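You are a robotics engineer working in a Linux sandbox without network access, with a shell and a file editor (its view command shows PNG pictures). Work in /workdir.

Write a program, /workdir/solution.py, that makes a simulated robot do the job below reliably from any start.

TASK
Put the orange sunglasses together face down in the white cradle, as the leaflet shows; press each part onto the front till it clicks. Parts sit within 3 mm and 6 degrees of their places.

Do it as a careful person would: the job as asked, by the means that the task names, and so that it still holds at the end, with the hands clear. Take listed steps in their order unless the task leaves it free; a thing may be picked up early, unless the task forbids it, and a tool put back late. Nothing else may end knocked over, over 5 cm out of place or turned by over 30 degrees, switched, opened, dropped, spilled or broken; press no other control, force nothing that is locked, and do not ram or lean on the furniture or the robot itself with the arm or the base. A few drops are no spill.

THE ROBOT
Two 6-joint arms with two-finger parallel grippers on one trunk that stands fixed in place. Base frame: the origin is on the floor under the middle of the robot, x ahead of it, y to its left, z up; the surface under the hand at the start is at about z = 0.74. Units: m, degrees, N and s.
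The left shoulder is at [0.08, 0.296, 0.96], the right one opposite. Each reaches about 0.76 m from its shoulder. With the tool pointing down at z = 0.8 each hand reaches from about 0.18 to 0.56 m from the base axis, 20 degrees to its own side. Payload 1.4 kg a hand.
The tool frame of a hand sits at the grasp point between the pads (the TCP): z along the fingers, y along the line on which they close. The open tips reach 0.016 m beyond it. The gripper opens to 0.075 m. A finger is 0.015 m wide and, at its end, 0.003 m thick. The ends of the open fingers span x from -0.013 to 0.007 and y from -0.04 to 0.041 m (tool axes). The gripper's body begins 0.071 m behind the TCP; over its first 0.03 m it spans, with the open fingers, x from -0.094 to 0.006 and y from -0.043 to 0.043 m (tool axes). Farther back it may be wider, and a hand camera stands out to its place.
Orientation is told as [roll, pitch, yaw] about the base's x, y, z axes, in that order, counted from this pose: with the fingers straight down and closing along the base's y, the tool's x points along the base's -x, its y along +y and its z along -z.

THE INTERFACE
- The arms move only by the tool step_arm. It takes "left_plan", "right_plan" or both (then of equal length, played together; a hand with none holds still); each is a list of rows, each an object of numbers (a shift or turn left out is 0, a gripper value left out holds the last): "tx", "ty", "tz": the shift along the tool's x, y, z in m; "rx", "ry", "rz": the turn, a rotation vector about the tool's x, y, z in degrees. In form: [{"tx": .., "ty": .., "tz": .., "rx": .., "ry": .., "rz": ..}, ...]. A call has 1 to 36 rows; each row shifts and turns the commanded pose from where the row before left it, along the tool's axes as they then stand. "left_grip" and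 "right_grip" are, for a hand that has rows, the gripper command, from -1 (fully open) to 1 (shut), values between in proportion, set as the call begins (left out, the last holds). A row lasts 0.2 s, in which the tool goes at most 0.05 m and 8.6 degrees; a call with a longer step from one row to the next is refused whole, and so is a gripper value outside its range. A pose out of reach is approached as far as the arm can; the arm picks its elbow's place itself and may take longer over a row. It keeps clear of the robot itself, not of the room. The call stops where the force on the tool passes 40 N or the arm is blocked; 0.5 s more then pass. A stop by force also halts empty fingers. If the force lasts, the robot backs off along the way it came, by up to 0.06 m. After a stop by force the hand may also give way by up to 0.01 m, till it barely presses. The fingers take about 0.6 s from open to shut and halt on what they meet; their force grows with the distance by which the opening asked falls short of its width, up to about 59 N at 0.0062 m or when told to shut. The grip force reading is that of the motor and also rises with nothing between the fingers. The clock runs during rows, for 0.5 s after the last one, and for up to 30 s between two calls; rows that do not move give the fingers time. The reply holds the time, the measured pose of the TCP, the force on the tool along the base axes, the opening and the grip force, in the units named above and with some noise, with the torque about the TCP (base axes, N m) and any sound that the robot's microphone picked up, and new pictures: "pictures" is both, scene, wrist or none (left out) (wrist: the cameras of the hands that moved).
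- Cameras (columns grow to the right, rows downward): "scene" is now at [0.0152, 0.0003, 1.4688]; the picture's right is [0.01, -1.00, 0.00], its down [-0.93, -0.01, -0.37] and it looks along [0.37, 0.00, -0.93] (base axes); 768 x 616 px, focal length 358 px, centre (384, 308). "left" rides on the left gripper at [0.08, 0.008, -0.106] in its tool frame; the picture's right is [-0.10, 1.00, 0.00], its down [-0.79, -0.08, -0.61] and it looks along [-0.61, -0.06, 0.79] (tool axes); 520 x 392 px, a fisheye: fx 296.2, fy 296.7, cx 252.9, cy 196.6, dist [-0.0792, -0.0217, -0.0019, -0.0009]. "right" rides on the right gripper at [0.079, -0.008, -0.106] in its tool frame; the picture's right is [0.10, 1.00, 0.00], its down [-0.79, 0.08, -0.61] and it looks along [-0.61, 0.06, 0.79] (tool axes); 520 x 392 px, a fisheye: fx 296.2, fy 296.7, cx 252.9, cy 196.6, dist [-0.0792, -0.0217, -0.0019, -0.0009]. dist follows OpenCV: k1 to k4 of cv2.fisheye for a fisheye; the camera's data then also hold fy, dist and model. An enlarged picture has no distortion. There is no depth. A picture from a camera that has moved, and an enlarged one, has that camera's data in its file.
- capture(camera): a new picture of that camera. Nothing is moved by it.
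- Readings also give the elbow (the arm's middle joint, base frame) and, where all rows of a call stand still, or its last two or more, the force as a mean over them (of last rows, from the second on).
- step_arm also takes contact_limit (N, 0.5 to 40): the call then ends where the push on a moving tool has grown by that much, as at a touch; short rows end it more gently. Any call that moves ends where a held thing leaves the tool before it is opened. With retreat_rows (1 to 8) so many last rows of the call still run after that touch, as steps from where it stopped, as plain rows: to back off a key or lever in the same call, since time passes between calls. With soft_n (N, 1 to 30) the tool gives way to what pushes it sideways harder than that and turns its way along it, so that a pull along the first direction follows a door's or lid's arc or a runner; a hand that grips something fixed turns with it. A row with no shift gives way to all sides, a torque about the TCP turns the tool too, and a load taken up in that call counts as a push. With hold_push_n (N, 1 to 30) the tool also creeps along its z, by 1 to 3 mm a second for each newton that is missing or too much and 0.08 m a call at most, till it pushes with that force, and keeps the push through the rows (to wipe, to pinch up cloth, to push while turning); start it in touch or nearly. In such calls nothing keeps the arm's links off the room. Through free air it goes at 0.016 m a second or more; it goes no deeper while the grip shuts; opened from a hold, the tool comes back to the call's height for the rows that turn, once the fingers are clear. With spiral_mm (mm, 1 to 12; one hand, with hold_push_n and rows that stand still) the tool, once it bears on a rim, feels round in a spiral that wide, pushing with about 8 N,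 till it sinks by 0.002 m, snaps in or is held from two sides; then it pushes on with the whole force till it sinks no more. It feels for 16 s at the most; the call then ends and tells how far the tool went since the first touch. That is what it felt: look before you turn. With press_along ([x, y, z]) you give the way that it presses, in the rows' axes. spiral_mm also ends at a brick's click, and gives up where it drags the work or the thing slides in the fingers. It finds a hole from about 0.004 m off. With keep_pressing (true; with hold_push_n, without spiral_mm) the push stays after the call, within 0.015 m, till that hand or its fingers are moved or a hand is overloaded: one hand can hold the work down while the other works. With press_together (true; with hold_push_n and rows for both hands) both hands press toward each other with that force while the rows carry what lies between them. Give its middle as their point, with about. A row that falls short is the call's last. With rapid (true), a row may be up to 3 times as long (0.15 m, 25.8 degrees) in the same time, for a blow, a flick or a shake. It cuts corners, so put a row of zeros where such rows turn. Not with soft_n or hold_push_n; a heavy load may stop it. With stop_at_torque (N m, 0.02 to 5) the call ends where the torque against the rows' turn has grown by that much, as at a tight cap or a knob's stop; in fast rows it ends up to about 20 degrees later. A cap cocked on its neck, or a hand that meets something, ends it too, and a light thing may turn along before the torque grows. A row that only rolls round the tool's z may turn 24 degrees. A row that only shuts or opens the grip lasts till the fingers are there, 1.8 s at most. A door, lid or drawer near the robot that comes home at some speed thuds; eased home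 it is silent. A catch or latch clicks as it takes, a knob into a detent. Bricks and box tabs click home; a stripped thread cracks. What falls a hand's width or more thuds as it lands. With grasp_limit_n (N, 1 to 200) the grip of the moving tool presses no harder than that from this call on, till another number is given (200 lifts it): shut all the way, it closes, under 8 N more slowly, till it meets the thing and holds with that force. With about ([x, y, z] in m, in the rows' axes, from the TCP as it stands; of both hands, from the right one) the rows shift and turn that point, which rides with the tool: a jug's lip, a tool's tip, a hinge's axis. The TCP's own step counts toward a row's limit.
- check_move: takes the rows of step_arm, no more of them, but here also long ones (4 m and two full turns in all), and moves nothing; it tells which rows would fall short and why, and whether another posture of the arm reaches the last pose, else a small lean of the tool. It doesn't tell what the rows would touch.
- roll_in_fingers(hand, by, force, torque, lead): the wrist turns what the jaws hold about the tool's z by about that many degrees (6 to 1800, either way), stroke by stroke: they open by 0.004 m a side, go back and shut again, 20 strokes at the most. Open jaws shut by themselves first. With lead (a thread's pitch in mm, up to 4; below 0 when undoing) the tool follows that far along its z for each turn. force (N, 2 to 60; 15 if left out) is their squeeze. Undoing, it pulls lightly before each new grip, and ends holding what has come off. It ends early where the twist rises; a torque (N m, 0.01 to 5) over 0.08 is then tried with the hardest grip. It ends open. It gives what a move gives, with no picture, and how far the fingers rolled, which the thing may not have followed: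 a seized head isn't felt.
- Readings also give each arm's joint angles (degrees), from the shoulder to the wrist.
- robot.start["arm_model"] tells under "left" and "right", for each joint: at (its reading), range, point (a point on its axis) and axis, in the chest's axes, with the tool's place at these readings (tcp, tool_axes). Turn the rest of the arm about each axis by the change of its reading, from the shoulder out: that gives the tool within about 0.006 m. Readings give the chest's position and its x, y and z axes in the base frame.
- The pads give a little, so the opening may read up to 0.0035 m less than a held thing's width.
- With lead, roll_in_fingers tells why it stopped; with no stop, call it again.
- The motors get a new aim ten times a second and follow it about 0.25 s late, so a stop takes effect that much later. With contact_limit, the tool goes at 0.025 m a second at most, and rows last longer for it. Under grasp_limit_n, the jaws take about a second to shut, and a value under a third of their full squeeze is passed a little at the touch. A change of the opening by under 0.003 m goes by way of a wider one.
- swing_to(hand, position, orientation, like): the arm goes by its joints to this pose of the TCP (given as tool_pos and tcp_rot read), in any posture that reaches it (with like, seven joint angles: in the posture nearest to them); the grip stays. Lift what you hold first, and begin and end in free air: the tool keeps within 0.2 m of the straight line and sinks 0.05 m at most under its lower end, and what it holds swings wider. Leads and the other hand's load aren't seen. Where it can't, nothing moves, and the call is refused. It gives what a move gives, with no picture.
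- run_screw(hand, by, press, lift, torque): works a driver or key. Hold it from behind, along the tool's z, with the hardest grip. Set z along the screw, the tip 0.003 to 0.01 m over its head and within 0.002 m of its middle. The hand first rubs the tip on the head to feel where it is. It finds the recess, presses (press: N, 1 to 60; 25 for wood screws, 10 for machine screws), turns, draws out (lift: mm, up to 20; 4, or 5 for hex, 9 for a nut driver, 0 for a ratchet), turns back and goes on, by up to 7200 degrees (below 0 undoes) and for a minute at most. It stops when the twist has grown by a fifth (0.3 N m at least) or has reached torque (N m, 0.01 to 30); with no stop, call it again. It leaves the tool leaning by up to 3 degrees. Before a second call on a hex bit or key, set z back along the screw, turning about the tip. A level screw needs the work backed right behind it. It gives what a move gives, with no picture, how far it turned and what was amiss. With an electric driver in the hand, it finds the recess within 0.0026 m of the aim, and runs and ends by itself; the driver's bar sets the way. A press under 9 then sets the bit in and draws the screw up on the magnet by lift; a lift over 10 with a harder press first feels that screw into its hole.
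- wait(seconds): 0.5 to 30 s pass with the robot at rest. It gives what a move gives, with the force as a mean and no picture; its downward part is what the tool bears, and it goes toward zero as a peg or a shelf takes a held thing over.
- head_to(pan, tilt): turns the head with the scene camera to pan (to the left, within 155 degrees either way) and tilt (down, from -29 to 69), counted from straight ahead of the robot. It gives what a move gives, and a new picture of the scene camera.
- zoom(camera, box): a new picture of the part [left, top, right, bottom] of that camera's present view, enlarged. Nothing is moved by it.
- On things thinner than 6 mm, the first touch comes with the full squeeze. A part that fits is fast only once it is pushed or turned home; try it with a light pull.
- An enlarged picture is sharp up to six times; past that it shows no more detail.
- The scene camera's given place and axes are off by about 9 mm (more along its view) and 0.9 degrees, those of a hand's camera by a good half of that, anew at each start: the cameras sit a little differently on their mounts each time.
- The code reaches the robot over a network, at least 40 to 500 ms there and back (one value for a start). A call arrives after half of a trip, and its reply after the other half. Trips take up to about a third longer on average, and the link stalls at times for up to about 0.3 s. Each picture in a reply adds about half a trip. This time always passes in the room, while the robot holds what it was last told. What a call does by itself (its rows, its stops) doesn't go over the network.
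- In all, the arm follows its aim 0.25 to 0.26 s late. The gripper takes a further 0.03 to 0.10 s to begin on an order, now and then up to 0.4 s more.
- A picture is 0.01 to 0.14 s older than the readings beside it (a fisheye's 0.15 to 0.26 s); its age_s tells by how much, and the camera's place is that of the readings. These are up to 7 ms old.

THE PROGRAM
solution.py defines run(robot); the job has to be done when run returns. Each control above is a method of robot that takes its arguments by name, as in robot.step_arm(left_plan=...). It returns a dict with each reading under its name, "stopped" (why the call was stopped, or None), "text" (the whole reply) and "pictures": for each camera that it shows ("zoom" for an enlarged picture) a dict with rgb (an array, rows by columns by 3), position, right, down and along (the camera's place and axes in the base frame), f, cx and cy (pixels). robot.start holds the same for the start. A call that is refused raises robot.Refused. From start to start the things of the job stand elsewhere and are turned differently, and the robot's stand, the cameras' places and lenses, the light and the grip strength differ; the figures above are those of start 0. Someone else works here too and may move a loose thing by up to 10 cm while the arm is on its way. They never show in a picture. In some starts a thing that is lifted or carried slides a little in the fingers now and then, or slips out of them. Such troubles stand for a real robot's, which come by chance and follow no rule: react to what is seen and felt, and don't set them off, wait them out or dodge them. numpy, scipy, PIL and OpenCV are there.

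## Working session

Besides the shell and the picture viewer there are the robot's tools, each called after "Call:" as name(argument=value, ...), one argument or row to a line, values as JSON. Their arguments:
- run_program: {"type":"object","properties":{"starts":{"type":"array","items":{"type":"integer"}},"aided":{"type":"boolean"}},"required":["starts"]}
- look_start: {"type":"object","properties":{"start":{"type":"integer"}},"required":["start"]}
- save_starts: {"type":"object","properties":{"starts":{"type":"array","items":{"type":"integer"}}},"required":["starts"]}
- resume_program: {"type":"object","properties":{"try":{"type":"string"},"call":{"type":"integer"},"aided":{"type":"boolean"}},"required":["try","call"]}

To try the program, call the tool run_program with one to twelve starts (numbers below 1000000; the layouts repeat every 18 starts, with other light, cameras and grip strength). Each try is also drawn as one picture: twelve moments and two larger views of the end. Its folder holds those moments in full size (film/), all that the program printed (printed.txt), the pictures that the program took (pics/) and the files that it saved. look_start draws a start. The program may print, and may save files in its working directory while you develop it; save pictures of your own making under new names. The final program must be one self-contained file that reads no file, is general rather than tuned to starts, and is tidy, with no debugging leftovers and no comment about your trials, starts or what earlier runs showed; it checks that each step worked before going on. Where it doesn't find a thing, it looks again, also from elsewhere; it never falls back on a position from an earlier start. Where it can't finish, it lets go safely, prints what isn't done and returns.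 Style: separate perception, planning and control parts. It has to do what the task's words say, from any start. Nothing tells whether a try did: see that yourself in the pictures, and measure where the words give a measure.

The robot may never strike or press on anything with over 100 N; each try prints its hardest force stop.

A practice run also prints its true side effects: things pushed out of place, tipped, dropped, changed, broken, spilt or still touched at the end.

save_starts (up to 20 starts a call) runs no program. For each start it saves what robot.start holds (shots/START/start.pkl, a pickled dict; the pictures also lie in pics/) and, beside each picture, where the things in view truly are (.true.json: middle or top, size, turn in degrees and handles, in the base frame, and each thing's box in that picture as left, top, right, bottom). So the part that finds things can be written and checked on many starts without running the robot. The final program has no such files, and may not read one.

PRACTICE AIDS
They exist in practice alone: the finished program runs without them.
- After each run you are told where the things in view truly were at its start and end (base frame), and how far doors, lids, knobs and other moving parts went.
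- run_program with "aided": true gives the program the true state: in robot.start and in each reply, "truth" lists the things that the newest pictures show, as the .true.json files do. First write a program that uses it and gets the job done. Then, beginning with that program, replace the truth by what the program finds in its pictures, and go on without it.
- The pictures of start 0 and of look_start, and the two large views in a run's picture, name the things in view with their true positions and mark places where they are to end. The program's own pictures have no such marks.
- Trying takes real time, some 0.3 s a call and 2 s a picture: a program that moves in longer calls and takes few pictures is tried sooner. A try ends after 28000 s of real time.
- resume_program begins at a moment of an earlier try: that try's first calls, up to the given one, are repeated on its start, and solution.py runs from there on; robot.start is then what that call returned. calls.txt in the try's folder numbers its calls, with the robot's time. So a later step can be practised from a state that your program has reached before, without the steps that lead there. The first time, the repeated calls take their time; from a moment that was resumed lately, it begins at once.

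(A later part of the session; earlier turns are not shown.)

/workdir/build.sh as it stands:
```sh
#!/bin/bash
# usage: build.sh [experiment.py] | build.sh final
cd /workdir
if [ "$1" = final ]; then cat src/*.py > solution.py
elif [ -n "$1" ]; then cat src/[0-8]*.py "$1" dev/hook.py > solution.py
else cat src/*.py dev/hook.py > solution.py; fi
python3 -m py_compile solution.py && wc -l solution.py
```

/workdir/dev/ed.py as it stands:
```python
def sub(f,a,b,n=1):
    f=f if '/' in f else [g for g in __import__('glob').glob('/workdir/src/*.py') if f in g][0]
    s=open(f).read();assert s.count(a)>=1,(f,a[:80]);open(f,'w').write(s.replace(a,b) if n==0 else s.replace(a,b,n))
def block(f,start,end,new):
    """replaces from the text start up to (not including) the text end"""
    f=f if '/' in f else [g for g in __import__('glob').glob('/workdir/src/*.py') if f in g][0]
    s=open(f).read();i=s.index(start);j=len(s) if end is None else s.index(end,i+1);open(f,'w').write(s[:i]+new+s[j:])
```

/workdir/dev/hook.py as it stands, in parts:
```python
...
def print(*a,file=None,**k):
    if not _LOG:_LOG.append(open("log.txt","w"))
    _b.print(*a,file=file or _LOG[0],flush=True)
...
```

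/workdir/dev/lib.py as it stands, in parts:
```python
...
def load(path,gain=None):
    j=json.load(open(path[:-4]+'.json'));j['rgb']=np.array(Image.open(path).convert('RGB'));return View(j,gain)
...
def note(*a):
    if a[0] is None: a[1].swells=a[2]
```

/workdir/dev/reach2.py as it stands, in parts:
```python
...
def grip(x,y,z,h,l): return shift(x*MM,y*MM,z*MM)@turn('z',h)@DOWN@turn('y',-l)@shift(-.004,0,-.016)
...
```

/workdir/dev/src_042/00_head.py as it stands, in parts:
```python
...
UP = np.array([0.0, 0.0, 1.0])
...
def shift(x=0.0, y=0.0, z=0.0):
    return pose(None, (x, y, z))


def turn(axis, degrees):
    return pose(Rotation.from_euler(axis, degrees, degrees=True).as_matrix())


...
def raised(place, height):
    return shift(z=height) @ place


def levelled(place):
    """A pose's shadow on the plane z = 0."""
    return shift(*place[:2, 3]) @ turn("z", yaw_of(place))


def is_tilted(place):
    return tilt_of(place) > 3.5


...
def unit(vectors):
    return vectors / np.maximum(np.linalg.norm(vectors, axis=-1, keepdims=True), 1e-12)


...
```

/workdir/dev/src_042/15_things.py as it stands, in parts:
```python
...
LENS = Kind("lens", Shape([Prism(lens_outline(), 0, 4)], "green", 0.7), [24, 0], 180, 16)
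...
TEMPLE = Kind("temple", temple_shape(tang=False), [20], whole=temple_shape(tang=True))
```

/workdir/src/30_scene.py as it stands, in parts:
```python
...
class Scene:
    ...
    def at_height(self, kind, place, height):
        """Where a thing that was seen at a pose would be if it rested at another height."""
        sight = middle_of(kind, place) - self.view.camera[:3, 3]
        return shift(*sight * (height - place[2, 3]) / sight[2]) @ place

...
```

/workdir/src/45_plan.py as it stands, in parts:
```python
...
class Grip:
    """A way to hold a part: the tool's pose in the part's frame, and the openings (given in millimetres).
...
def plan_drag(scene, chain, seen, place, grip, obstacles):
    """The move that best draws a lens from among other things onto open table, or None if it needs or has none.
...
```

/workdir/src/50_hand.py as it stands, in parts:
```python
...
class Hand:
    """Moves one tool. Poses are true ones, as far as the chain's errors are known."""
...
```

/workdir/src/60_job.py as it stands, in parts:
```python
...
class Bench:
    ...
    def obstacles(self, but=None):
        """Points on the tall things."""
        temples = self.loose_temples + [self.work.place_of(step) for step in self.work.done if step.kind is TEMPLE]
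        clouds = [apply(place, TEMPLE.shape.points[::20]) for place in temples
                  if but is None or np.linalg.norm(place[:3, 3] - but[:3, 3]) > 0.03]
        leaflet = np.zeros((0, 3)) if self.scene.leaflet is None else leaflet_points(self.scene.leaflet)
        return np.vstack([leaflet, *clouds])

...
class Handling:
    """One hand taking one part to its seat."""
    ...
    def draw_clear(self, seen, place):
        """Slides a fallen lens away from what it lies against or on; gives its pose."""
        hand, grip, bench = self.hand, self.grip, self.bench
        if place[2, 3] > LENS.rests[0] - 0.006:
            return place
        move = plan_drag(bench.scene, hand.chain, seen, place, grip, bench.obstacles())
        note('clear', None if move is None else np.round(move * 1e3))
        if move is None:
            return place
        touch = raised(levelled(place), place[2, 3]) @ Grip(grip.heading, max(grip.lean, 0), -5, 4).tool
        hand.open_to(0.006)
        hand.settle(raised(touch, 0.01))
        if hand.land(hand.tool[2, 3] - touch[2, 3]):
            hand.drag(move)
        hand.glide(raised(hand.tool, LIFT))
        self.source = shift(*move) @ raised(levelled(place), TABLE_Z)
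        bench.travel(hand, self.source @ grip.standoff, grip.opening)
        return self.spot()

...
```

```bash
cd /workdir && for s in 2017 2018 2019; do echo "## $s"; grep -E "DROP|lies|TROUBLE|==|clear|drag|BLIND|found|GAVE" runs/043_start$s/log.txt | cut -c1-190; done
```

```text
## 2017
[32 f15 p17] found ['(423.1,142.2,740.0 yaw -68.1 tilt 0.0)']
[32 f15 p17] == front left lean 0 heading 0 cost 0 False
[66 f42 p34] found ['(220.5,177.8,740.0 yaw 85.3 tilt 0.0)', '(212.8,87.8,740.0 yaw -94.8 tilt 0.0)']
[66 f42 p34] == right lens left lean 0 heading -90 cost 26 False
[84 f51 p40] DROP lens 1 0.96 (343.8,-76.0,783.0 yaw -88.5 tilt 0.8)
[87 f51 p41]   lies sun lens [0.358, -0.084, 0.768] 90.0 0
[87 f51 p41]   lies sun lens [0.222, 0.087, 0.766] -97.0 0
[87 f51 p41] TROUBLE the lens slipped out of the fingers
[94 f53 p44] found ['(212.8,87.7,740.0 yaw -94.9 tilt 0.0)', '(354.0,-80.2,740.0 yaw -88.9 tilt 0.0)']
[94 f53 p44] == right lens right lean 0 heading 90 cost 0 False
[109 f63 p50] DROP lens 0 0.0 (343.2,-76.2,787.2 yaw -86.8 tilt 0.2)
[112 f63 p51]   lies sun lens [0.358, -0.085, 0.768] 92.0 0
[112 f63 p51]   lies sun lens [0.222, 0.087, 0.766] -97.0 0
[112 f63 p51] TROUBLE the lens slipped out of the fingers
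[115 f63 p51] BLIND
[117 f63 p52] found []
[118 f63 p53] found []
[119 f63 p54] found []
[120 f63 p55] found []
[121 f63 p56] found []
[124 f64 p58] found above (206.4,92.1,764.0 yaw 85.3 tilt 0.0)
[124 f64 p58] == right lens right lean 0 heading 0 cost 58 (284.0,-192.0,740.0 yaw 0.0 tilt 0.0)
[143 f68 p62] == right lens right lean 0 heading 90 cost 0 False
[145 f69 p63] clear None
[153 f72 p66] DROP lens 0 0.68 (334.2,-112.8,885.9 yaw -111.9 tilt 1.0)
[156 f72 p67]   lies sun lens [0.358, -0.085, 0.768] 92.0 0
[156 f72 p67]   lies sun lens [0.348, -0.118, 0.774] 69.0 16
[156 f72 p67] TROUBLE the lens slipped out of the fingers
[162 f77 p69] found ['(354.2,-81.8,740.0 yaw 92.9 tilt 0.0)']
[162 f77 p69] == right lens right lean 0 heading 90 cost 0 False
[179 f93 p76] DROP lens 1 0.97 (341.4,-80.4,787.7 yaw -89.2 tilt 0.3)
[182 f93 p77]   lies sun lens [0.355, -0.086, 0.768] 88.0 8
[182 f93 p77]   lies sun lens [0.347, -0.173, 0.746] 86.0 9
[182 f93 p77] TROUBLE the lens slipped out of the fingers
[185 f93 p77] BLIND
[187 f93 p78] found []
[188 f93 p79] found []
[189 f93 p80] found []
[190 f93 p81] found []
[191 f93 p82] found []
[194 f98 p84] found above (348.7,-83.9,752.0 yaw 91.1 tilt 7.7)
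[194 f98 p84] == right lens left lean 15 heading -90 cost 10 False
[206 f104 p90] TROUBLE the fingers missed the lens
[209 f104 p90] BLIND
[211 f104 p91] found []
[212 f104 p92] found []
[213 f104 p93] found []
[214 f104 p94] found []
[215 f104 p95] found []
[221 f114 p99] found above (340.5,-159.9,752.0 yaw -91.9 tilt 9.5)
[221 f114 p99] == left lens right lean 0 heading 90 cost 0 False
[224 f115 p100] clear [-55. -95.   0.]
[228 f115 p100] drag 3.0 [0.2, 4.6, 14.5]
[229 f115 p100] drag 2.5 [0.8, 4.6, 14.9]
[230 f115 p100] drag 2.5 [1.0, 7.7, 14.5]
[231 f115 p100] drag 1.9 [1.2, 7.0, 10.7]
[232 f115 p100] drag 1.2 [2.4, 4.4, 10.1]
[233 f115 p100] drag 2.8 [2.2, 5.6, 13.4]
[234 f115 p100] drag 2.5 [2.2, 6.1, 15.5]
[235 f115 p100] drag 2.8 [2.2, 5.1, 14.6]
[236 f115 p100] drag 3.1 [2.5, 5.6, 14.7]
[237 f115 p100] drag 3.1 [2.3, 5.8, 14.0]
[250 f119 p104] DROP lens 0 0.0 (297.2,-247.2,752.3 yaw -92.6 tilt 0.3)
[253 f119 p105]   lies sun lens [0.358, -0.085, 0.767] 89.0 0
[253 f119 p105]   lies sun lens [0.313, -0.252, 0.742] 86.0 0
[253 f119 p105] TROUBLE the lens slipped out of the fingers
[259 f120 p107] found ['(303.8,-242.3,740.0 yaw -92.5 tilt 0.0)']
[259 f120 p107] == left lens right lean 0 heading -90 cost 18 (456.0,-40.0,740.0 yaw 120.0 tilt 0.0)
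[262 f121 p108] clear None
[277 f124 p111] == left lens right lean 0 heading 90 cost 0 False
[280 f125 p112] clear None
[292 f128 p115] DROP lens 0 0.36 (333.9,-174.2,803.9 yaw -90.5 tilt 0.9)
[295 f128 p116]   lies sun lens [0.358, -0.085, 0.767] 89.0 0
[295 f128 p116]   lies sun lens [0.345, -0.182, 0.744] 84.0 5
[295 f128 p116] TROUBLE the lens slipped out of the fingers
[298 f128 p116] BLIND
[300 f128 p117] found []
[301 f128 p118] found []
[302 f128 p119] found []
[303 f128 p120] found []
[304 f128 p121] found []
[310 f134 p125] found above (339.0,-179.3,740.0 yaw -95.9 tilt 0.0)
[310 f134 p125] == left lens right lean 0 heading 90 cost 5 False
[314 f139 p126] clear [-57. -57.   0.]
[318 f139 p126] drag 3.5 [0.8, -0.2, 14.8]
[319 f139 p126] drag 3.5 [3.1, 2.9, 4.7]
[320 f139 p126] drag 1.6 [2.4, 2.2, 2.7]
[321 f139 p126] drag 2.9 [2.8, 3.2, 8.0]
[322 f139 p126] drag 3.3 [2.9, 1.3, 5.9]
[323 f139 p126] drag 2.8 [3.0, 2.3, 6.6]
[324 f139 p126] drag 3.0 [3.1, 2.8, 5.5]
## 2018
[33 f15 p17] found ['(526.1,226.3,764.0 yaw -104.5 tilt 0.0)']
[33 f15 p17] == front left lean 10 heading 0 cost 7 False
[67 f41 p32] BLIND
[70 f41 p33] found []
[71 f41 p34] found []
[72 f41 p35] found []
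[73 f41 p36] found []
[74 f41 p37] found []
[77 f42 p39] found above (319.8,137.5,764.0 yaw 106.0 tilt 0.0)
[77 f42 p39] == right lens right lean 10 heading 90 cost 12 False
[97 f48 p45] DROP lens 0 0.65 (410.1,25.3,806.7 yaw -84.2 tilt 1.1)
[100 f48 p46]   lies sun lens [0.298, 0.231, 0.766] -73.0 0
[100 f48 p46]   lies sun lens [0.362, 0.034, 0.742] -88.0 180
[100 f48 p46] TROUBLE the lens slipped out of the fingers
[107 f50 p49] found ['(344.3,23.4,764.0 yaw 91.8 tilt 0.0)', '(289.8,225.0,764.0 yaw 106.4 tilt 0.0)']
[107 f50 p49] == right lens left lean 15 heading -90 cost 14 False
[124 f56 p55] DROP lens 0 0.93 (450.3,-31.3,802.4 yaw -87.5 tilt 0.7)
[127 f56 p56]   lies sun lens [0.456, -0.02, 0.77] -82.0 14
[127 f56 p56]   lies sun lens [0.362, 0.034, 0.742] -88.0 180
[127 f56 p56] TROUBLE the lens slipped out of the fingers
[130 f56 p56] BLIND
[132 f56 p57] found []
[133 f56 p58] found []
[134 f56 p59] found []
[135 f56 p60] found []
[136 f56 p61] found []
[139 f57 p63] found above (356.7,27.6,740.0 yaw -88.6 tilt 0.0)
[139 f57 p63] == right lens right lean 5 heading 90 cost 9 False
[142 f58 p64] clear [-19.  -5.   0.]
[147 f58 p64] drag 3.2 [3.4, 2.9, 10.9]
[148 f58 p64] drag 3.2 [4.0, 2.2, 10.2]
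[159 f62 p68] DROP lens 0 0.0 (351.8,25.1,762.3 yaw -88.1 tilt 1.2)
[162 f62 p69]   lies sun lens [0.456, -0.02, 0.77] -82.0 14
[162 f62 p69]   lies sun lens [0.357, 0.033, 0.742] -88.0 180
[162 f62 p69] TROUBLE the lens slipped out of the fingers
[165 f62 p69] BLIND
[167 f62 p70] found []
[168 f62 p71] found []
[169 f62 p72] found []
[170 f62 p73] found []
[171 f62 p74] found []
[174 f63 p76] found above (352.6,25.8,740.0 yaw -88.5 tilt 0.0)
[174 f63 p76] == right lens left lean 15 heading -90 cost 14 False
[176 f64 p77] clear [-20.   0.   0.]
[181 f64 p77] drag 3.5 [2.5, 0.3, 11.8]
[182 f64 p77] drag 3.4 [5.1, 0.2, 9.5]
[196 f68 p81] DROP lens 0 0.77 (441.6,-2.2,817.4 yaw -84.7 tilt 0.8)
[199 f68 p82]   lies sun lens [0.458, -0.021, 0.77] -80.0 13
[199 f68 p82]   lies sun lens [0.392, 0.007, 0.742] -62.0 180
[199 f68 p82] TROUBLE the lens slipped out of the fingers
[206 f74 p85] found ['(376.8,-8.5,764.0 yaw 118.5 tilt 0.0)', '(466.0,-39.7,752.0 yaw -81.1 tilt 12.5)']
[206 f74 p85] == right lens right lean 5 heading 90 cost 4 False
[252 f116 p104] found ['(373.4,-3.8,764.0 yaw 118.6 tilt 0.0)']
[252 f116 p104] == left lens left lean 5 heading -90 cost 4 False
[254 f117 p105] clear None
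[260 f118 p106] TROUBLE something keeps the fingers from the lens
[263 f118 p106] BLIND
[265 f118 p107] found []
[266 f118 p108] found []
[267 f118 p109] found []
[268 f118 p110] found []
[269 f118 p111] found []
[272 f119 p113] found above (386.5,0.3,740.0 yaw 117.7 tilt 0.0)
[272 f119 p113] == left lens left lean 0 heading 180 cost 30 (336.0,-68.0,740.0 yaw 0.0 tilt 0.0)
[274 f120 p114] clear [-30.   0.   0.]
[280 f120 p114] drag 3.6 [3.0, -1.9, 7.6]
[281 f120 p114] drag 3.5 [4.4, -1.2, 5.6]
[282 f120 p114] drag 3.5 [5.4, -1.8, 5.0]
[300 f124 p118] == left lens left lean 5 heading -90 cost 4 False
[302 f125 p119] clear None
[320 f136 p125] DROP lens 1 0.34 (450.6,17.9,790.4 yaw -90.7 tilt 1.3)
[323 f136 p126]   lies sun lens [0.458, -0.034, 0.767] -90.0 0
[323 f136 p126]   lies sun lens [0.455, 0.031, 0.768] -92.0 170
[323 f136 p126] TROUBLE the lens slipped out of the fingers
[329 f141 p128] found ['(458.1,21.2,752.0 yaw 88.0 tilt 8.9)']
[329 f141 p128] == left lens left lean 5 heading -90 cost 4 False
[342 f147 p134] TROUBLE the fingers missed the lens
[345 f147 p134] BLIND
[347 f147 p135] found []
[348 f147 p136] found []
[349 f147 p137] found []
[350 f147 p138] found []
[351 f147 p139] found []
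[354 f152 p141] found above (453.2,14.5,752.0 yaw -94.7 tilt 10.0)
[354 f152 p141] == left lens right lean 25 heading 90 cost 21 False
[374 f163 p148] DROP lens 0 0.61 (409.4,-3.8,844.1 yaw -129.5 tilt 8.0)
[377 f163 p149]   lies sun lens [0.457, -0.035, 0.767] -90.0 0
[377 f163 p149]   lies sun lens [0.375, 0.028, 0.742] -109.0 180
[377 f163 p149] TROUBLE the lens slipped out of the fingers
[380 f163 p149] BLIND
[382 f163 p150] found []
[383 f163 p151] found []
[384 f163 p152] found []
[385 f163 p153] found []
[386 f163 p154] found []
[389 f164 p156] found above (369.2,19.4,740.0 yaw 70.7 tilt 0.0)
[389 f164 p156] == left lens left lean 5 heading -90 cost 9 False
[391 f165 p157] clear [-20.   0.   0.]
[396 f165 p157] drag 3.3 [3.0, -1.6, 7.7]
[397 f165 p157] drag 3.4 [5.4, -0.8, 8.6]
## 2019
[30 f14 p15] BLIND
[32 f14 p16] found []
[33 f14 p17] found []
[34 f14 p18] found []
[35 f14 p19] found []
[36 f14 p20] found []
[40 f20 p23] found above (535.2,366.7,764.0 yaw -61.5 tilt 0.0)
[40 f20 p23] == front left lean 5 heading 0 cost 4 False
[75 f46 p40] found ['(378.7,276.9,764.0 yaw 72.9 tilt 0.0)', '(352.6,190.4,764.0 yaw 72.7 tilt 0.0)']
[75 f46 p40] == right lens left lean 0 heading -90 cost 0 False
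[87 f50 p44] DROP lens 0 0.25 (401.4,238.5,797.2 yaw 36.9 tilt 0.9)
[90 f50 p45]   lies sun lens [0.395, 0.241, 0.75] -137.0 21
[90 f50 p45]   lies sun lens [0.349, 0.192, 0.766] -107.0 0
[90 f50 p45] TROUBLE the lens slipped out of the fingers
[93 f50 p45] BLIND
[95 f50 p46] found []
[96 f50 p47] found []
[97 f50 p48] found []
[98 f50 p49] found []
[99 f50 p50] found []
[102 f55 p52] found above (397.0,239.3,752.1 yaw 42.7 tilt 20.8)
[102 f55 p52] == right lens left lean 0 heading -90 cost 0 False
[104 f56 p53] clear [69. 40.  0.]
[109 f56 p53] drag 2.8 [-1.8, -1.9, 7.4]
[110 f56 p53] drag 3.2 [-4.9, -0.7, 7.6]
[111 f56 p53] drag 2.9 [-5.2, -1.6, 5.4]
[112 f56 p53] drag 3.1 [-3.7, -2.3, 5.8]
[113 f56 p53] drag 3.0 [-5.4, -1.5, 5.1]
[114 f56 p53] drag 3.2 [-4.5, -0.7, 4.6]
[115 f56 p53] drag 2.9 [-5.3, -1.0, 4.9]
[129 f64 p57] DROP lens 0 0.45 (420.1,199.4,798.5 yaw 1.9 tilt 2.1)
[132 f64 p58]   lies sun lens [0.417, 0.174, 0.767] -157.0 0
[132 f64 p58]   lies sun lens [0.391, 0.179, 0.749] -98.0 16
[132 f64 p58] TROUBLE the lens slipped out of the fingers
[135 f64 p58] BLIND
[137 f64 p59] found []
[138 f64 p60] found []
[139 f64 p61] found []
[140 f64 p62] found []
[141 f64 p63] found []
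[144 f69 p65] found above (422.6,174.2,764.0 yaw -157.1 tilt 0.0)
[144 f69 p65] == right lens left lean 0 heading -90 cost 0 False
[159 f78 p70] DROP lens 0 0.29 (407.7,230.3,798.1 yaw 29.3 tilt 1.5)
[162 f78 p71]   lies sun lens [0.385, 0.257, 0.751] -146.0 20
[162 f78 p71]   lies sun lens [0.391, 0.179, 0.749] -98.0 16
[162 f78 p71] TROUBLE the lens slipped out of the fingers
[169 f88 p74] found ['(393.1,176.6,752.1 yaw -99.1 tilt 14.7)', '(387.8,254.4,752.1 yaw -145.7 tilt 20.4)']
[169 f88 p74] == right lens left lean 0 heading -90 cost 0 False
[171 f89 p75] clear [-58.  16.   0.]
[176 f89 p75] drag 3.0 [1.5, 0.9, 15.6]
[177 f89 p75] drag 3.5 [3.1, 0.4, 11.1]
[178 f89 p75] drag 2.8 [3.5, -0.1, 10.9]
[179 f89 p75] drag 0.1 [-0.8, -0.8, 2.2]
[183 f89 p75] drag 2.5 [2.4, 0.4, 13.1]
[184 f89 p75] drag 2.7 [3.5, 0.4, 17.0]
[197 f97 p79] DROP lens 0 0.0 (376.6,275.9,788.6 yaw 73.6 tilt 0.4)
[200 f97 p80]   lies sun lens [0.376, 0.279, 0.748] -110.0 18
[200 f97 p80]   lies sun lens [0.38, 0.175, 0.748] -87.0 13
[200 f97 p80] TROUBLE the lens slipped out of the fingers
[207 f107 p83] found ['(378.0,276.4,752.1 yaw -110.5 tilt 17.7)', '(381.8,173.3,752.1 yaw -87.0 tilt 13.3)']
[207 f107 p83] == right lens left lean 0 heading 180 cost 18 (352.0,0.0,740.0 yaw 0.0 tilt 0.0)
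[209 f108 p84] clear [-26.  15.   0.]
[214 f108 p84] drag 3.3 [2.5, -2.2, 16.1]
[215 f108 p84] drag 2.8 [3.1, -3.6, 14.7]
[216 f108 p84] drag 2.9 [3.4, -3.5, 15.4]
[234 f116 p88] == right lens left lean 0 heading -90 cost 0 False
[236 f117 p89] clear None
[273 f159 p104] found ['(381.0,172.3,752.0 yaw -87.3 tilt 12.4)']
[273 f159 p104] == left lens left lean 0 heading -90 cost 0 False
[275 f160 p105] clear [-42. -42.   0.]
[280 f160 p105] drag 3.0 [2.7, -0.3, 9.7]
[281 f160 p105] drag 3.1 [3.2, 1.3, 4.6]
[282 f160 p105] drag 1.0 [3.0, -0.2, 2.7]
[283 f160 p105] drag 0.9 [4.5, -1.4, 1.6]
[285 f160 p105] drag 0.2 [1.8, -0.2, -0.5]
[288 f160 p105] drag 3.3 [4.9, 1.0, 7.5]
[292 f162 p107] TROUBLE the lens is not where it was
[298 f163 p109] found ['(369.3,163.5,764.0 yaw 85.6 tilt 0.0)']
[298 f163 p109] == left lens left lean 0 heading -90 cost 0 False
[301 f168 p110] clear [-29.  -8.   0.]
[305 f168 p110] drag -1.4 [3.8, 0.4, 1.3]
[308 f168 p110] drag 3.4 [2.8, 3.0, 12.8]
[309 f168 p110] drag 3.4 [2.9, 3.8, 10.8]
[327 f179 p116] DROP lens 1 0.53 (464.1,133.9,791.3 yaw -90.0 tilt 0.8)
[330 f179 p117]   lies sun lens [0.458, 0.065, 0.767] 90.0 0
[330 f179 p117]   lies sun lens [0.457, 0.134, 0.768] 90.0 0
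[330 f179 p117] TROUBLE the lens slipped out of the fingers
[336 f180 p119] found ['(463.3,133.4,764.0 yaw 90.0 tilt 0.0)']
[336 f180 p119] == left lens left lean 0 heading -90 cost 0 False
[353 f185 p124] DROP lens 0 0.81 (420.5,151.2,822.9 yaw -53.7 tilt 0.7)
[356 f185 p125]   lies sun lens [0.458, 0.066, 0.767] 90.0 0
[356 f185 p125]   lies sun lens [0.365, 0.159, 0.742] 46.0 180
[356 f185 p125] TROUBLE the lens slipped out of the fingers
[362 f186 p127] found ['(368.9,157.8,740.0 yaw 46.0 tilt 0.0)']
[362 f186 p127] == left lens left lean 0 heading 90 cost 3 False
[364 f187 p128] clear [-29.  -8.   0.]
[368 f187 p128] drag 3.4 [1.2, -0.4, 12.4]
[369 f187 p128] drag 4.0 [4.6, 0.9, 7.1]
[370 f187 p128] drag 3.2 [4.5, -0.2, 4.8]
```

```bash
cd /workdir && python3 - <<'E'
exec(open('/workdir/dev/ed.py').read())
sub('60_job','move = plan_drag(bench.scene, hand.chain, seen, place, grip, bench.obstacles())','''seen = bench.scene.at_height(LENS, seen, place[2, 3])
        move = plan_drag(bench.scene, hand.chain, seen, place, grip, bench.obstacles())''')
sub('60_job','''        touch = raised(levelled(place), place[2, 3]) @ Grip(grip.heading, max(grip.lean, 0), -5, 4).tool
''','''        downhill = unit(np.cross(place[:3, 2], np.cross(place[:3, 2], UP))) * is_tilted(place)
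        foot = shift(*0.012 * downhill) @ raised(levelled(place), place[2, 3])  # so as not to drag its prop along
        touch = foot @ Grip(grip.heading, max(grip.lean, 0), -4, 4).tool
''')
E
python3 - <<'E'
exec(open('/workdir/dev/lib.py').read())
p=turn('x',20); print(unit(np.cross(p[:3,2],np.cross(p[:3,2],UP))), p[:3,2])
E
cat > dev/x_temple.py <<'E'

# ---- experiment: temples are let go without being pressed
_press = Hand.press
SKIP = [False]
def _pr(self, force, travel):
    if self.load and self.load.kind is TEMPLE and SKIP[0]:
        SKIP[0] = False; note('SKIPPED PRESS'); return False
    return _press(self, force, travel)
Hand.press = _pr
_ins = Handling.insert
def _i(self):
    SKIP[0] = self.kind is TEMPLE
    _ins(self)
Handling.insert = _i
E
./build.sh dev/x_temple.py; cat dev/brief.py | head -40
```

```text
[-0.         -0.93969262 -0.34202014] [ 0.         -0.34202014  0.93969262]
2365 solution.py
import sys,re,glob
for run in sys.argv[1:]:
  for d in sorted(glob.glob(f'/workdir/runs/{run}*')):
    print('\n#####',d.split('/')[-1],end='');n=0
    for l in open(d+'/log.txt').read().splitlines():
        m=re.match(r'\[(\d+) f(\d+) p(\d+)\] (\S+) ?(.*)',l)
        if not m: print('\n  ',l[:150],end='');continue
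        c,f,p,t,r=m.groups();br=re.findall(r'\[([^\]]*)\]',r)
        if t=='look': n+=1;last=br[0].split();continue
        if n: print(f'{n}x({",".join(last[:3])})',end=' ');n=0
        if t=='==': print(f'\n [{c} f{f}]',re.sub(r'lean |heading |cost |False| tilt.*','',r),end=': ')
        elif t=='load': print(f'L({",".join(br[-1].split()[:3])})' if float(r.split()[1])>=1 or first else '',end=' ');first=False
        elif t=='seen': first=True;print('s',end='')
        elif t=='gauged': print('G'+r,end=' ')
        elif t=='sounded': print('S'+r,end=' ')
        elif t=='down': print('D'+r.split()[0]+'!'*int(re.search(r'clicks (\d)',r).group(1)),end=' ')
        elif t in('press','finger'): print(t[0].upper()+str(round(float(br[0].split(',')[2])))+'!'*int(r.split()[-1]),end=' ')
        elif t=='front': print('front',br[0].split()[:2],end=' ')
        elif t=='TROUBLE': print(f'** [{c} f{f}]',r[:60],end=' ')
        elif t=='home': print('H'+r,end=' ')
        elif t in('temples','note','check','POP','slide'): print(t,r[:120],end=' ')
print()
```

Call:
run_program(
  starts=[2023,2024,2025],
)

```text
start 2023: the program ran to its end; ended at 931 s after 381 calls; force stops 0; side effects: none; picture: runs/044_start2023/film.png
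truly, at the start (base frame, m): frame front middle [0.612, 0.302, 0.771], turned -73.0 degrees; sun lens middle [0.502, 0.377, 0.766], turned -101.0 degrees; sun lens middle [0.484, 0.289, 0.766], turned -101.0 degrees; nose pad middle [0.608, -0.051, 0.746], turned -75.0 degrees; brow bar middle [0.419, -0.011, 0.746], turned 122.0 degrees; temple arm middle [0.455, -0.183, 0.82], turned -79.0 degrees; temple arm middle [0.467, -0.242, 0.82], turned -79.0 degrees; lens holder middle [0.493, 0.333, 0.752], turned -101.0 degrees; temple holder middle [0.47, -0.211, 0.75], turned -79.0 degrees; frame rest middle [0.609, 0.301, 0.752], turned -73.0 degrees
truly, at the end (base frame, m): frame front middle [0.51, 0.051, 0.769], turned -89.0 degrees; sun lens middle [0.508, 0.016, 0.767], turned 91.0 degrees; sun lens middle [0.507, 0.085, 0.767], turned 91.0 degrees; nose pad middle [0.512, 0.051, 0.773], turned -89.0 degrees; brow bar middle [0.533, 0.051, 0.773], turned 91.0 degrees; temple arm middle [0.512, 0.118, 0.836], turned -89.0 degrees; temple arm middle [0.514, -0.017, 0.836], turned -88.0 degrees; lens holder middle [0.493, 0.333, 0.752], turned -101.0 degrees; temple holder middle [0.47, -0.211, 0.75], turned -79.0 degrees; head block middle [0.467, 0.8, 0.766], turned -90.0 degrees

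start 2024: the program ran to its end; ended at 717 s after 337 calls; force stops 0; side effects: none; picture: runs/044_start2024/film.png
truly, at the start (base frame, m): frame front middle [0.44, 0.28, 0.771], turned -104.0 degrees; sun lens middle [0.229, 0.324, 0.766], turned -82.0 degrees; sun lens middle [0.241, 0.235, 0.766], turned -82.0 degrees; nose pad middle [0.448, 0.031, 0.746], turned -121.0 degrees; brow bar middle [0.285, -0.198, 0.746], turned 151.0 degrees; temple arm middle [0.419, -0.188, 0.82], turned -82.0 degrees; temple arm middle [0.427, -0.248, 0.82], turned -82.0 degrees; frame rest middle [0.437, 0.281, 0.752], turned -104.0 degrees; lens holder middle [0.235, 0.279, 0.752], turned -82.0 degrees; temple holder middle [0.432, -0.217, 0.75], turned -82.0 degrees; leaflet middle [0.661, 0.079, 0.873], turned -85.0 degrees
truly, at the end (base frame, m): frame front middle [0.361, 0.05, 0.769], turned -90.0 degrees; sun lens middle [0.358, 0.015, 0.767], turned -90.0 degrees; sun lens middle [0.357, 0.084, 0.767], turned -91.0 degrees; nose pad middle [0.363, 0.05, 0.773], turned -90.0 degrees; brow bar middle [0.384, 0.05, 0.773], turned -90.0 degrees; temple arm middle [0.363, 0.117, 0.836], turned -90.0 degrees; temple arm middle [0.364, -0.018, 0.836], turned -90.0 degrees; lens holder middle [0.235, 0.279, 0.752], turned -82.0 degrees; head block middle [0.317, 0.8, 0.766], turned -90.0 degrees; frame rest middle [0.437, 0.281, 0.752], turned -104.0 degrees; temple bar middle [0.385, 0.78, 0.748], turned -90.0 degrees; temple holder middle [0.432, -0.217, 0.75], turned -82.0 degrees; temple bar middle [0.439, 0.78, 0.748], turned -90.0 degrees; temple bar middle [0.493, 0.78, 0.748], turned -90.0 degrees

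start 2025: the program ran to its end; ended at 928 s after 419 calls; force stops 0; side effects: none; picture: runs/044_start2025/film.png
truly, at the start (base frame, m): frame front middle [0.422, 0.308, 0.771], turned -87.0 degrees; sun lens middle [0.226, 0.322, 0.766], turned -95.0 degrees; sun lens middle [0.219, 0.233, 0.766], turned -95.0 degrees; nose pad middle [0.211, -0.074, 0.746], turned -67.0 degrees; brow bar middle [0.446, -0.024, 0.746], turned 48.0 degrees; temple arm middle [0.304, -0.175, 0.82], turned -96.0 degrees; temple arm middle [0.298, -0.235, 0.82], turned -96.0 degrees; temple holder middle [0.31, -0.206, 0.75], turned -96.0 degrees; frame rest middle [0.419, 0.307, 0.752], turned -87.0 degrees; lens holder middle [0.222, 0.277, 0.752], turned -95.0 degrees; leaflet middle [0.598, 0.051, 0.873], turned -89.0 degrees
truly, at the end (base frame, m): frame front middle [0.36, 0.051, 0.769], turned -90.0 degrees; sun lens middle [0.357, 0.016, 0.767], turned -90.0 degrees; sun lens middle [0.357, 0.085, 0.767], turned -90.0 degrees; nose pad middle [0.362, 0.051, 0.773], turned -89.0 degrees; brow bar middle [0.383, 0.051, 0.773], turned 90.0 degrees; temple arm middle [0.363, 0.118, 0.836], turned -90.0 degrees; temple arm middle [0.364, -0.017, 0.836], turned -89.0 degrees; lens holder middle [0.222, 0.277, 0.752], turned -94.0 degrees; frame rest middle [0.419, 0.307, 0.752], turned -87.0 degrees; temple holder middle [0.31, -0.206, 0.75], turned -96.0 degrees; temple bar middle [0.385, 0.78, 0.748], turned -90.0 degrees; temple bar middle [0.439, 0.78, 0.748], turned -90.0 degrees
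```

```bash
cd /workdir; python3 dev/brief.py 044 | cut -c1-600; grep -h -A14 SKIPPED runs/044_start2023/log.txt | cut -c1-170
```

```text
##### 044_start2023
 [33 f20] front left 25 0 20 : sssL(-0.,0.6,1.3)  2x(-0.1,-0.2,7.) 1x(-0.1,-0.1,2.2) G-0.2 5x(-0.1,-0.3,4.3) D1.3 1x(-0.3,0.7,0.5) front ['-0.6', '-0.7'] 
 [72 f51] right lens left 25 -90 26 : sssssL(0.6,-0.1,-0.)  3x(0.2,0.,4.1) D1.5 F4 P7! H0.4 
 [112 f84] left lens left 0 90 3 : sssL(-1.3,0.2,0.4)  4x(0.2,0.,4.4) D1.7 F3! H1.1 
 [150 f123] nose pad right 35 0 26 : ssS-0.6 sssL(0.1,1.9,-0.4)  2x(0.,-0.7,9.5) 1x(-0.7,0.6,5.7) G0.1 3x(0.3,-0.2,7.9) D3.7 1x(-0.2,0.3,4.)  4x(-0.6,0.2,9.1) D0.4 1x(-0.4,2.1,-0.3) F3 P7! H0.4 
 [210 f195] brow bar left 40 -90 31 : sssL(0.4,-0.1,0.2)  2x(1.5,-0.4,11.2) 1x(2.,-1.8,4.4) G1.4 4x(-0.1,0.3,6.6) D5.0 1x(0.6,0.5,5.7)  3x(-0.1,0.1,8.) D1.0 1x(-1.1,-0.6,0.8) F4 P7! H0.5 check [ 0.1 -0.2  0.1] True 
 [268 f270] left temple right 55 0 38 : ssssL(-0.2,-0.3,-0.3)  1x(1.4,-2.5,13.3)  1x(-1.2,0.5,9.) G0.0  4x(-0.,0.5,13.5) D-0.7 1x(0.4,1.5,1.1) 1x(0.5,1.4,1.) P4 P8! H4.0 
 [323 f336] right temple right 30 0 21 : ssssL(-0.3,-3.2,-1.5)  1x(1.5,-0.3,12.8)  1x(1.3,-0.1,8.6) G0.4  4x(0.5,0.2,12.1) D0.9 1x(-0.3,0.1,4.) 1x(-0.3,0.1,3.7) P8 P11 P14 P19 P19! H1.2 check [ 0.2 -0.4  0.8] True 
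##### 044_start2024
 [33 f15] front left 0 0 0 : sssL(-0.1,-0.2,0.6)  2x(0.3,0.3,7.9) 1x(0.1,0.1,2.) G-0.0 1x(0.5,-0.,3.9) D0.2 1x(0.2,0.2,-0.5) front ['0.1', '-0.'] 
 [64 f38] right lens left 0 -90 26 : sssL(0.2,-0.1,0.8)  7x(0.3,0.,3.8) D1.9 F3! H0.6 
 [106 f85] left lens left 0 -90 0 : sssL(-0.6,-0.1,-0.1)  5x(0.3,-0.1,4.) D0.9 F6! H1.0 
 [144 f124] nose pad left 5 0 5 : ssS-0.8 ssssL(-0.1,1.,1.) L(0.1,1.3,-0.3) 2x(-0.7,-0.6,12.4) 1x(-0.5,-1.8,2.4) G3.4 3x(-0.3,0.5,8.5) D0.7! H0.4 
 [188 f166] brow bar right 5 90 9 : sssL(1.2,0.,-0.2)  2x(0.1,-1.5,8.5) 1x(0.1,-0.5,4.9) G0.9 2x(0.3,0.1,9.1) D0.4! H0.4 check [0.5 0.6 0.1] True 
 [225 f206] left temple right 30 0 21 : sssL(0.4,0.2,-0.1)  1x(2.7,0.4,13.4)  1x(2.4,0.9,11.3) G-2.3  5x(-0.5,-0.4,13.) D-0.1 1x(-0.4,0.5,2.3) 1x(-0.3,0.5,2.2) P7! H0.2 
 [280 f275] right temple right 10 0 7 : sssL(-0.2,-0.2,-0.3)  2x(-0.1,0.5,14.1)  1x(0.4,0.2,11.7) G-2.7  5x(-0.4,0.4,11.7) D0.3 1x(0.6,0.3,2.7) 1x(0.6,0.4,2.5) P6! H1.5 check [0.5 0.5 0.1] True 
##### 044_start2025
 [33 f16] front left 0 0 0 : sssL(-0.,0.5,0.)  2x(-0.7,0.4,7.5) 1x(-0.9,0.2,2.) G0.0 3x(0.,-0.,4.6) D0.6 1x(0.2,0.8,-0.6) front ['-0.1', '0.2'] 
 [68 f43] right lens left -15 180 30 (244.0,0.0,740.0 yaw 90.0: sssL(-0.1,-0.6,0.7) 
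 [84 f47] right lens left 0 -90 0 : sssL(-0.2,-0.,-0.1)  3x(-0.,0.4,4.7) D0.9 F4! H1.0 
 [118 f78] left lens left -15 180 70 (244.0,0.0,740.0 yaw 90.0: sssL(-0.1,-0.5,0.8) 
 [134 f82] left lens left 0 -90 0 : sssL(0.4,-0.1,0.6)  3x(0.3,0.3,4.5) D1.7 F4! H0.7 
 [168 f113] nose pad left 40 180 45 (316.0,222.4,740.0 yaw 0.0: ssS1.9 ssL(1.2,-2.3,0.2) ** [181 f118] the nose pad slipped out of the fingers 
 [187 f119] nose pad left -10 0 66 (289.6,-80.8,740.0 yaw -60.0: ssS1.9 ssL(0.5,3.5,-4.) 
 [206 f126] nose pad left 0 0 0 : ssS1.0 ssL(0.2,2.8,-2.2)  1x(0.1,0.1,11.) 1x(0.3,0.3,1.5) G4.3 3x(0.2,-0.5,8.8) D1.5 1x(-0.,-0.4,1.2) F4 P9 P16 P21 P28 F2 P9 P17 P22 P26 H0.1 H0.2 
 [268 f181] brow bar left 0 -90 3 : sssL(0.4,-0.2,1.6)  2x(0.3,0.,10.2) 1x(0.,0.1,4.2) G1.6 5x(-0.5,0.1,8.6) D1.3 1x(-0.7,-0.3,1.4) H4.2 check [-0.7 -0.9 -0.2] True 
 [311 f237] left temple right 30 0 23 : sssL(0.2,-1.1,0.9)  1x(2.6,0.8,13.1)  1x(1.5,1.8,12.1) G-3.1  6x(0.3,0.7,11.5) D0.3 1x(0.3,0.5,2.7) 1x(0.4,0.4,2.7) P8! H0.7 
 [367 f310] right temple right 10 0 7 : sssL(-0.,-0.9,0.9)  1x(2.6,-0.3,15.)  1x(2.2,0.4,10.9) G-1.9  2x(0.3,0.2,13.) D-0.9 1x(-0.4,-0.3,1.8) 1x(-0.4,-0.4,1.7) P6 P12 P19 P24 H0.5 check [ 0.3 -0.1 -0. ] True 
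[302 f314 p137] SKIPPED PRESS
[303 f318 p138] look [ 0.5  1.4  1.   0.2 -0.3 -0.2] 0.82 [-0.2  0.4  0.3 -0.2  0.1 -0. ] 0.9 0.77 [-0.8 -1.5  0.3] 1.1 
[313 f330 p141] press 2.4 [-5.1, -5.1, 3.7] 0
[314 f330 p141] press 5.2 [-0.4, 2.0, 7.8] 1
[320 f335 p143] locate 0.98 282 (541.8,118.2,777.0 yaw -89.9 tilt 0.1)
[320 f335 p143] home 4.0
[323 f336 p145] found ['(482.1,-243.0,760.0 yaw -79.8 tilt 0.0)']
[323 f336 p145] == right temple right lean 30 heading 0 cost 21 False
[325 f340 p146] rehearse 0.84 [ 1.5  0.5 -2.4 -1.4  0.2 -0.1] 0.8 0.98
[327 f341 p147] locate 1.0 295 (477.7,-243.9,759.3 yaw -78.9 tilt 0.5)
[327 f341 p147] seen [ -0.4   0.8 -80.6   0.5   0.2   2.4]
[330 f342 p148] locate 1.0 295 (477.7,-244.4,758.7 yaw -78.9 tilt 0.6)
[330 f342 p148] seen [ -0.    0.2 -85.8   0.1   0.   -0. ]
[332 f343 p149] locate 0.99 254 (476.2,-241.6,758.3 yaw -78.6 tilt 0.5)
[332 f343 p149] seen [ 0.7 -2.6  0.5 -0.3  0.4  0. ]
--
[357 f380 p162] SKIPPED PRESS
[358 f384 p163] look [-0.3  0.1  3.7 -0.1  0.  -0.2] 0.9 [ 0.2  0.1 -0.   0.1  0.1 -0. ] 0.81 0.97 [ 0.1 -0.6  0.5] 2.4 TOUCH
[368 f396 p166] press 2.9 [2.8, 2.3, 7.5] 0
[369 f396 p166] press 5.8 [0.0, 1.6, 11.1] 0
[370 f396 p166] press 8.7 [-4.6, -1.6, 13.8] 0
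[371 f396 p166] press 11.9 [-2.3, -0.7, 18.6] 0
[372 f396 p166] press 15.5 [-2.7, -1.2, 18.8] 1
[378 f401 p168] locate 1.0 251 (526.5,-17.9,777.0 yaw -88.5 tilt 0.1)
[378 f401 p168] home 1.2
[380 f405 p169] check [ 0.2 -0.4  0.8] True
```

```bash
cd /workdir && for d in runs/04[1-4]*; do echo $d $(ls -l --time-style=+%H:%M:%S $d/fit_000.jpg $d/log.txt $d/film.png | awk '{print $6}') $(ls $d/pics/*.png | wc -l); done; uptime; head -5 runs/044_start2025/calls.txt | cut -c1-200; du -sh runs; df -h /workdir | tail -1
```

```text
runs/041_start2011 00:00:00 18:32:41 18:55:30 156
runs/041_start2012 00:00:00 18:32:41 18:55:56 158
runs/041_start2013 00:00:00 18:32:42 18:53:06 149
runs/041_start2014 00:00:00 18:32:40 18:55:51 160
runs/041_start2015 00:00:00 18:33:17 18:56:47 164
runs/041_start2016 00:00:00 18:33:20 18:55:16 156
runs/042_start2017 00:00:00 19:04:01 19:20:24 119
runs/042_start2018 00:00:00 19:03:57 19:14:31 79
runs/042_start2019 00:00:00 19:04:46 19:22:39 119
runs/042_start2020 00:00:00 19:04:46 19:28:24 193
runs/042_start2021 00:00:00 19:04:04 19:32:00 181
runs/042_start2022 00:00:00 19:04:00 19:28:26 152
runs/043_start2017 00:00:00 19:42:10 20:04:25 143
runs/043_start2018 00:00:00 19:42:06 20:08:00 175
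runs/043_start2019 00:00:00 19:42:11 20:09:06 145
runs/044_start2023 00:00:00 20:13:25 20:40:01 173
runs/044_start2024 00:00:00 20:13:23 20:34:02 156
runs/044_start2025 00:00:00 20:13:28 20:40:13 176
 20:42:01 up 16:08,  0 users,  load average: 0.17, 0.17, 0.20
1 4.7 s step_arm
2 11.1 s step_arm
3 12.4 s head_to
4 14.0 s zoom
5 15.1 s zoom
7.0G	runs
/dev/vda        252G  8.8G   73G  11% /
```

```bash
cd /workdir && for d in runs/03[3-9]* runs/040*; do echo $d $(ls -l --time-style=+%H:%M:%S $d/log.txt $d/film.png 2>/dev/null| awk '{print $6}') $(ls $d/pics/*.png | wc -l); done
```

```text
runs/033_start37 00:00:00 0
runs/034_start37 00:00:00 0
runs/035_start55 00:00:00 15:31:40 72
runs/035_start56 00:00:00 15:40:38 154
runs/035_start59 00:00:00 15:41:29 149
runs/035_start60 00:00:00 15:46:26 169
runs/035_start62 00:00:00 15:40:41 152
runs/035_start63 00:00:00 15:41:41 153
runs/035_start64 00:00:00 15:40:53 286
runs/035_start70 00:00:00 15:42:32 173
runs/036_start73 00:00:00 16:29:05 181
runs/036_start76 00:00:00 16:21:11 152
runs/036_start82 00:00:00 16:21:13 160
runs/036_start83 00:00:00 16:41:56 288
runs/036_start84 00:00:00 16:00:21 19
runs/036_start85 00:00:00 16:00:27 19
runs/036_start86 00:00:00 16:20:54 150
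runs/036_start87 00:00:00 15:59:18 19
runs/040_start1005 00:00:00 18:10:37 163
runs/040_start1057 00:00:00 18:13:14 176
runs/040_start83 00:00:00 18:11:48 179
runs/040_start84 00:00:00 18:17:18 197
runs/040_start87 00:00:00 18:08:28 162ls: cannot access 'runs/033_start37/pics/*.png': No such file or directory
ls: cannot access 'runs/034_start37/pics/*.png': No such file or directory
```

```bash
cd /workdir && ./build.sh && cp -r src dev/src_045
```

```text
2351 solution.py
```

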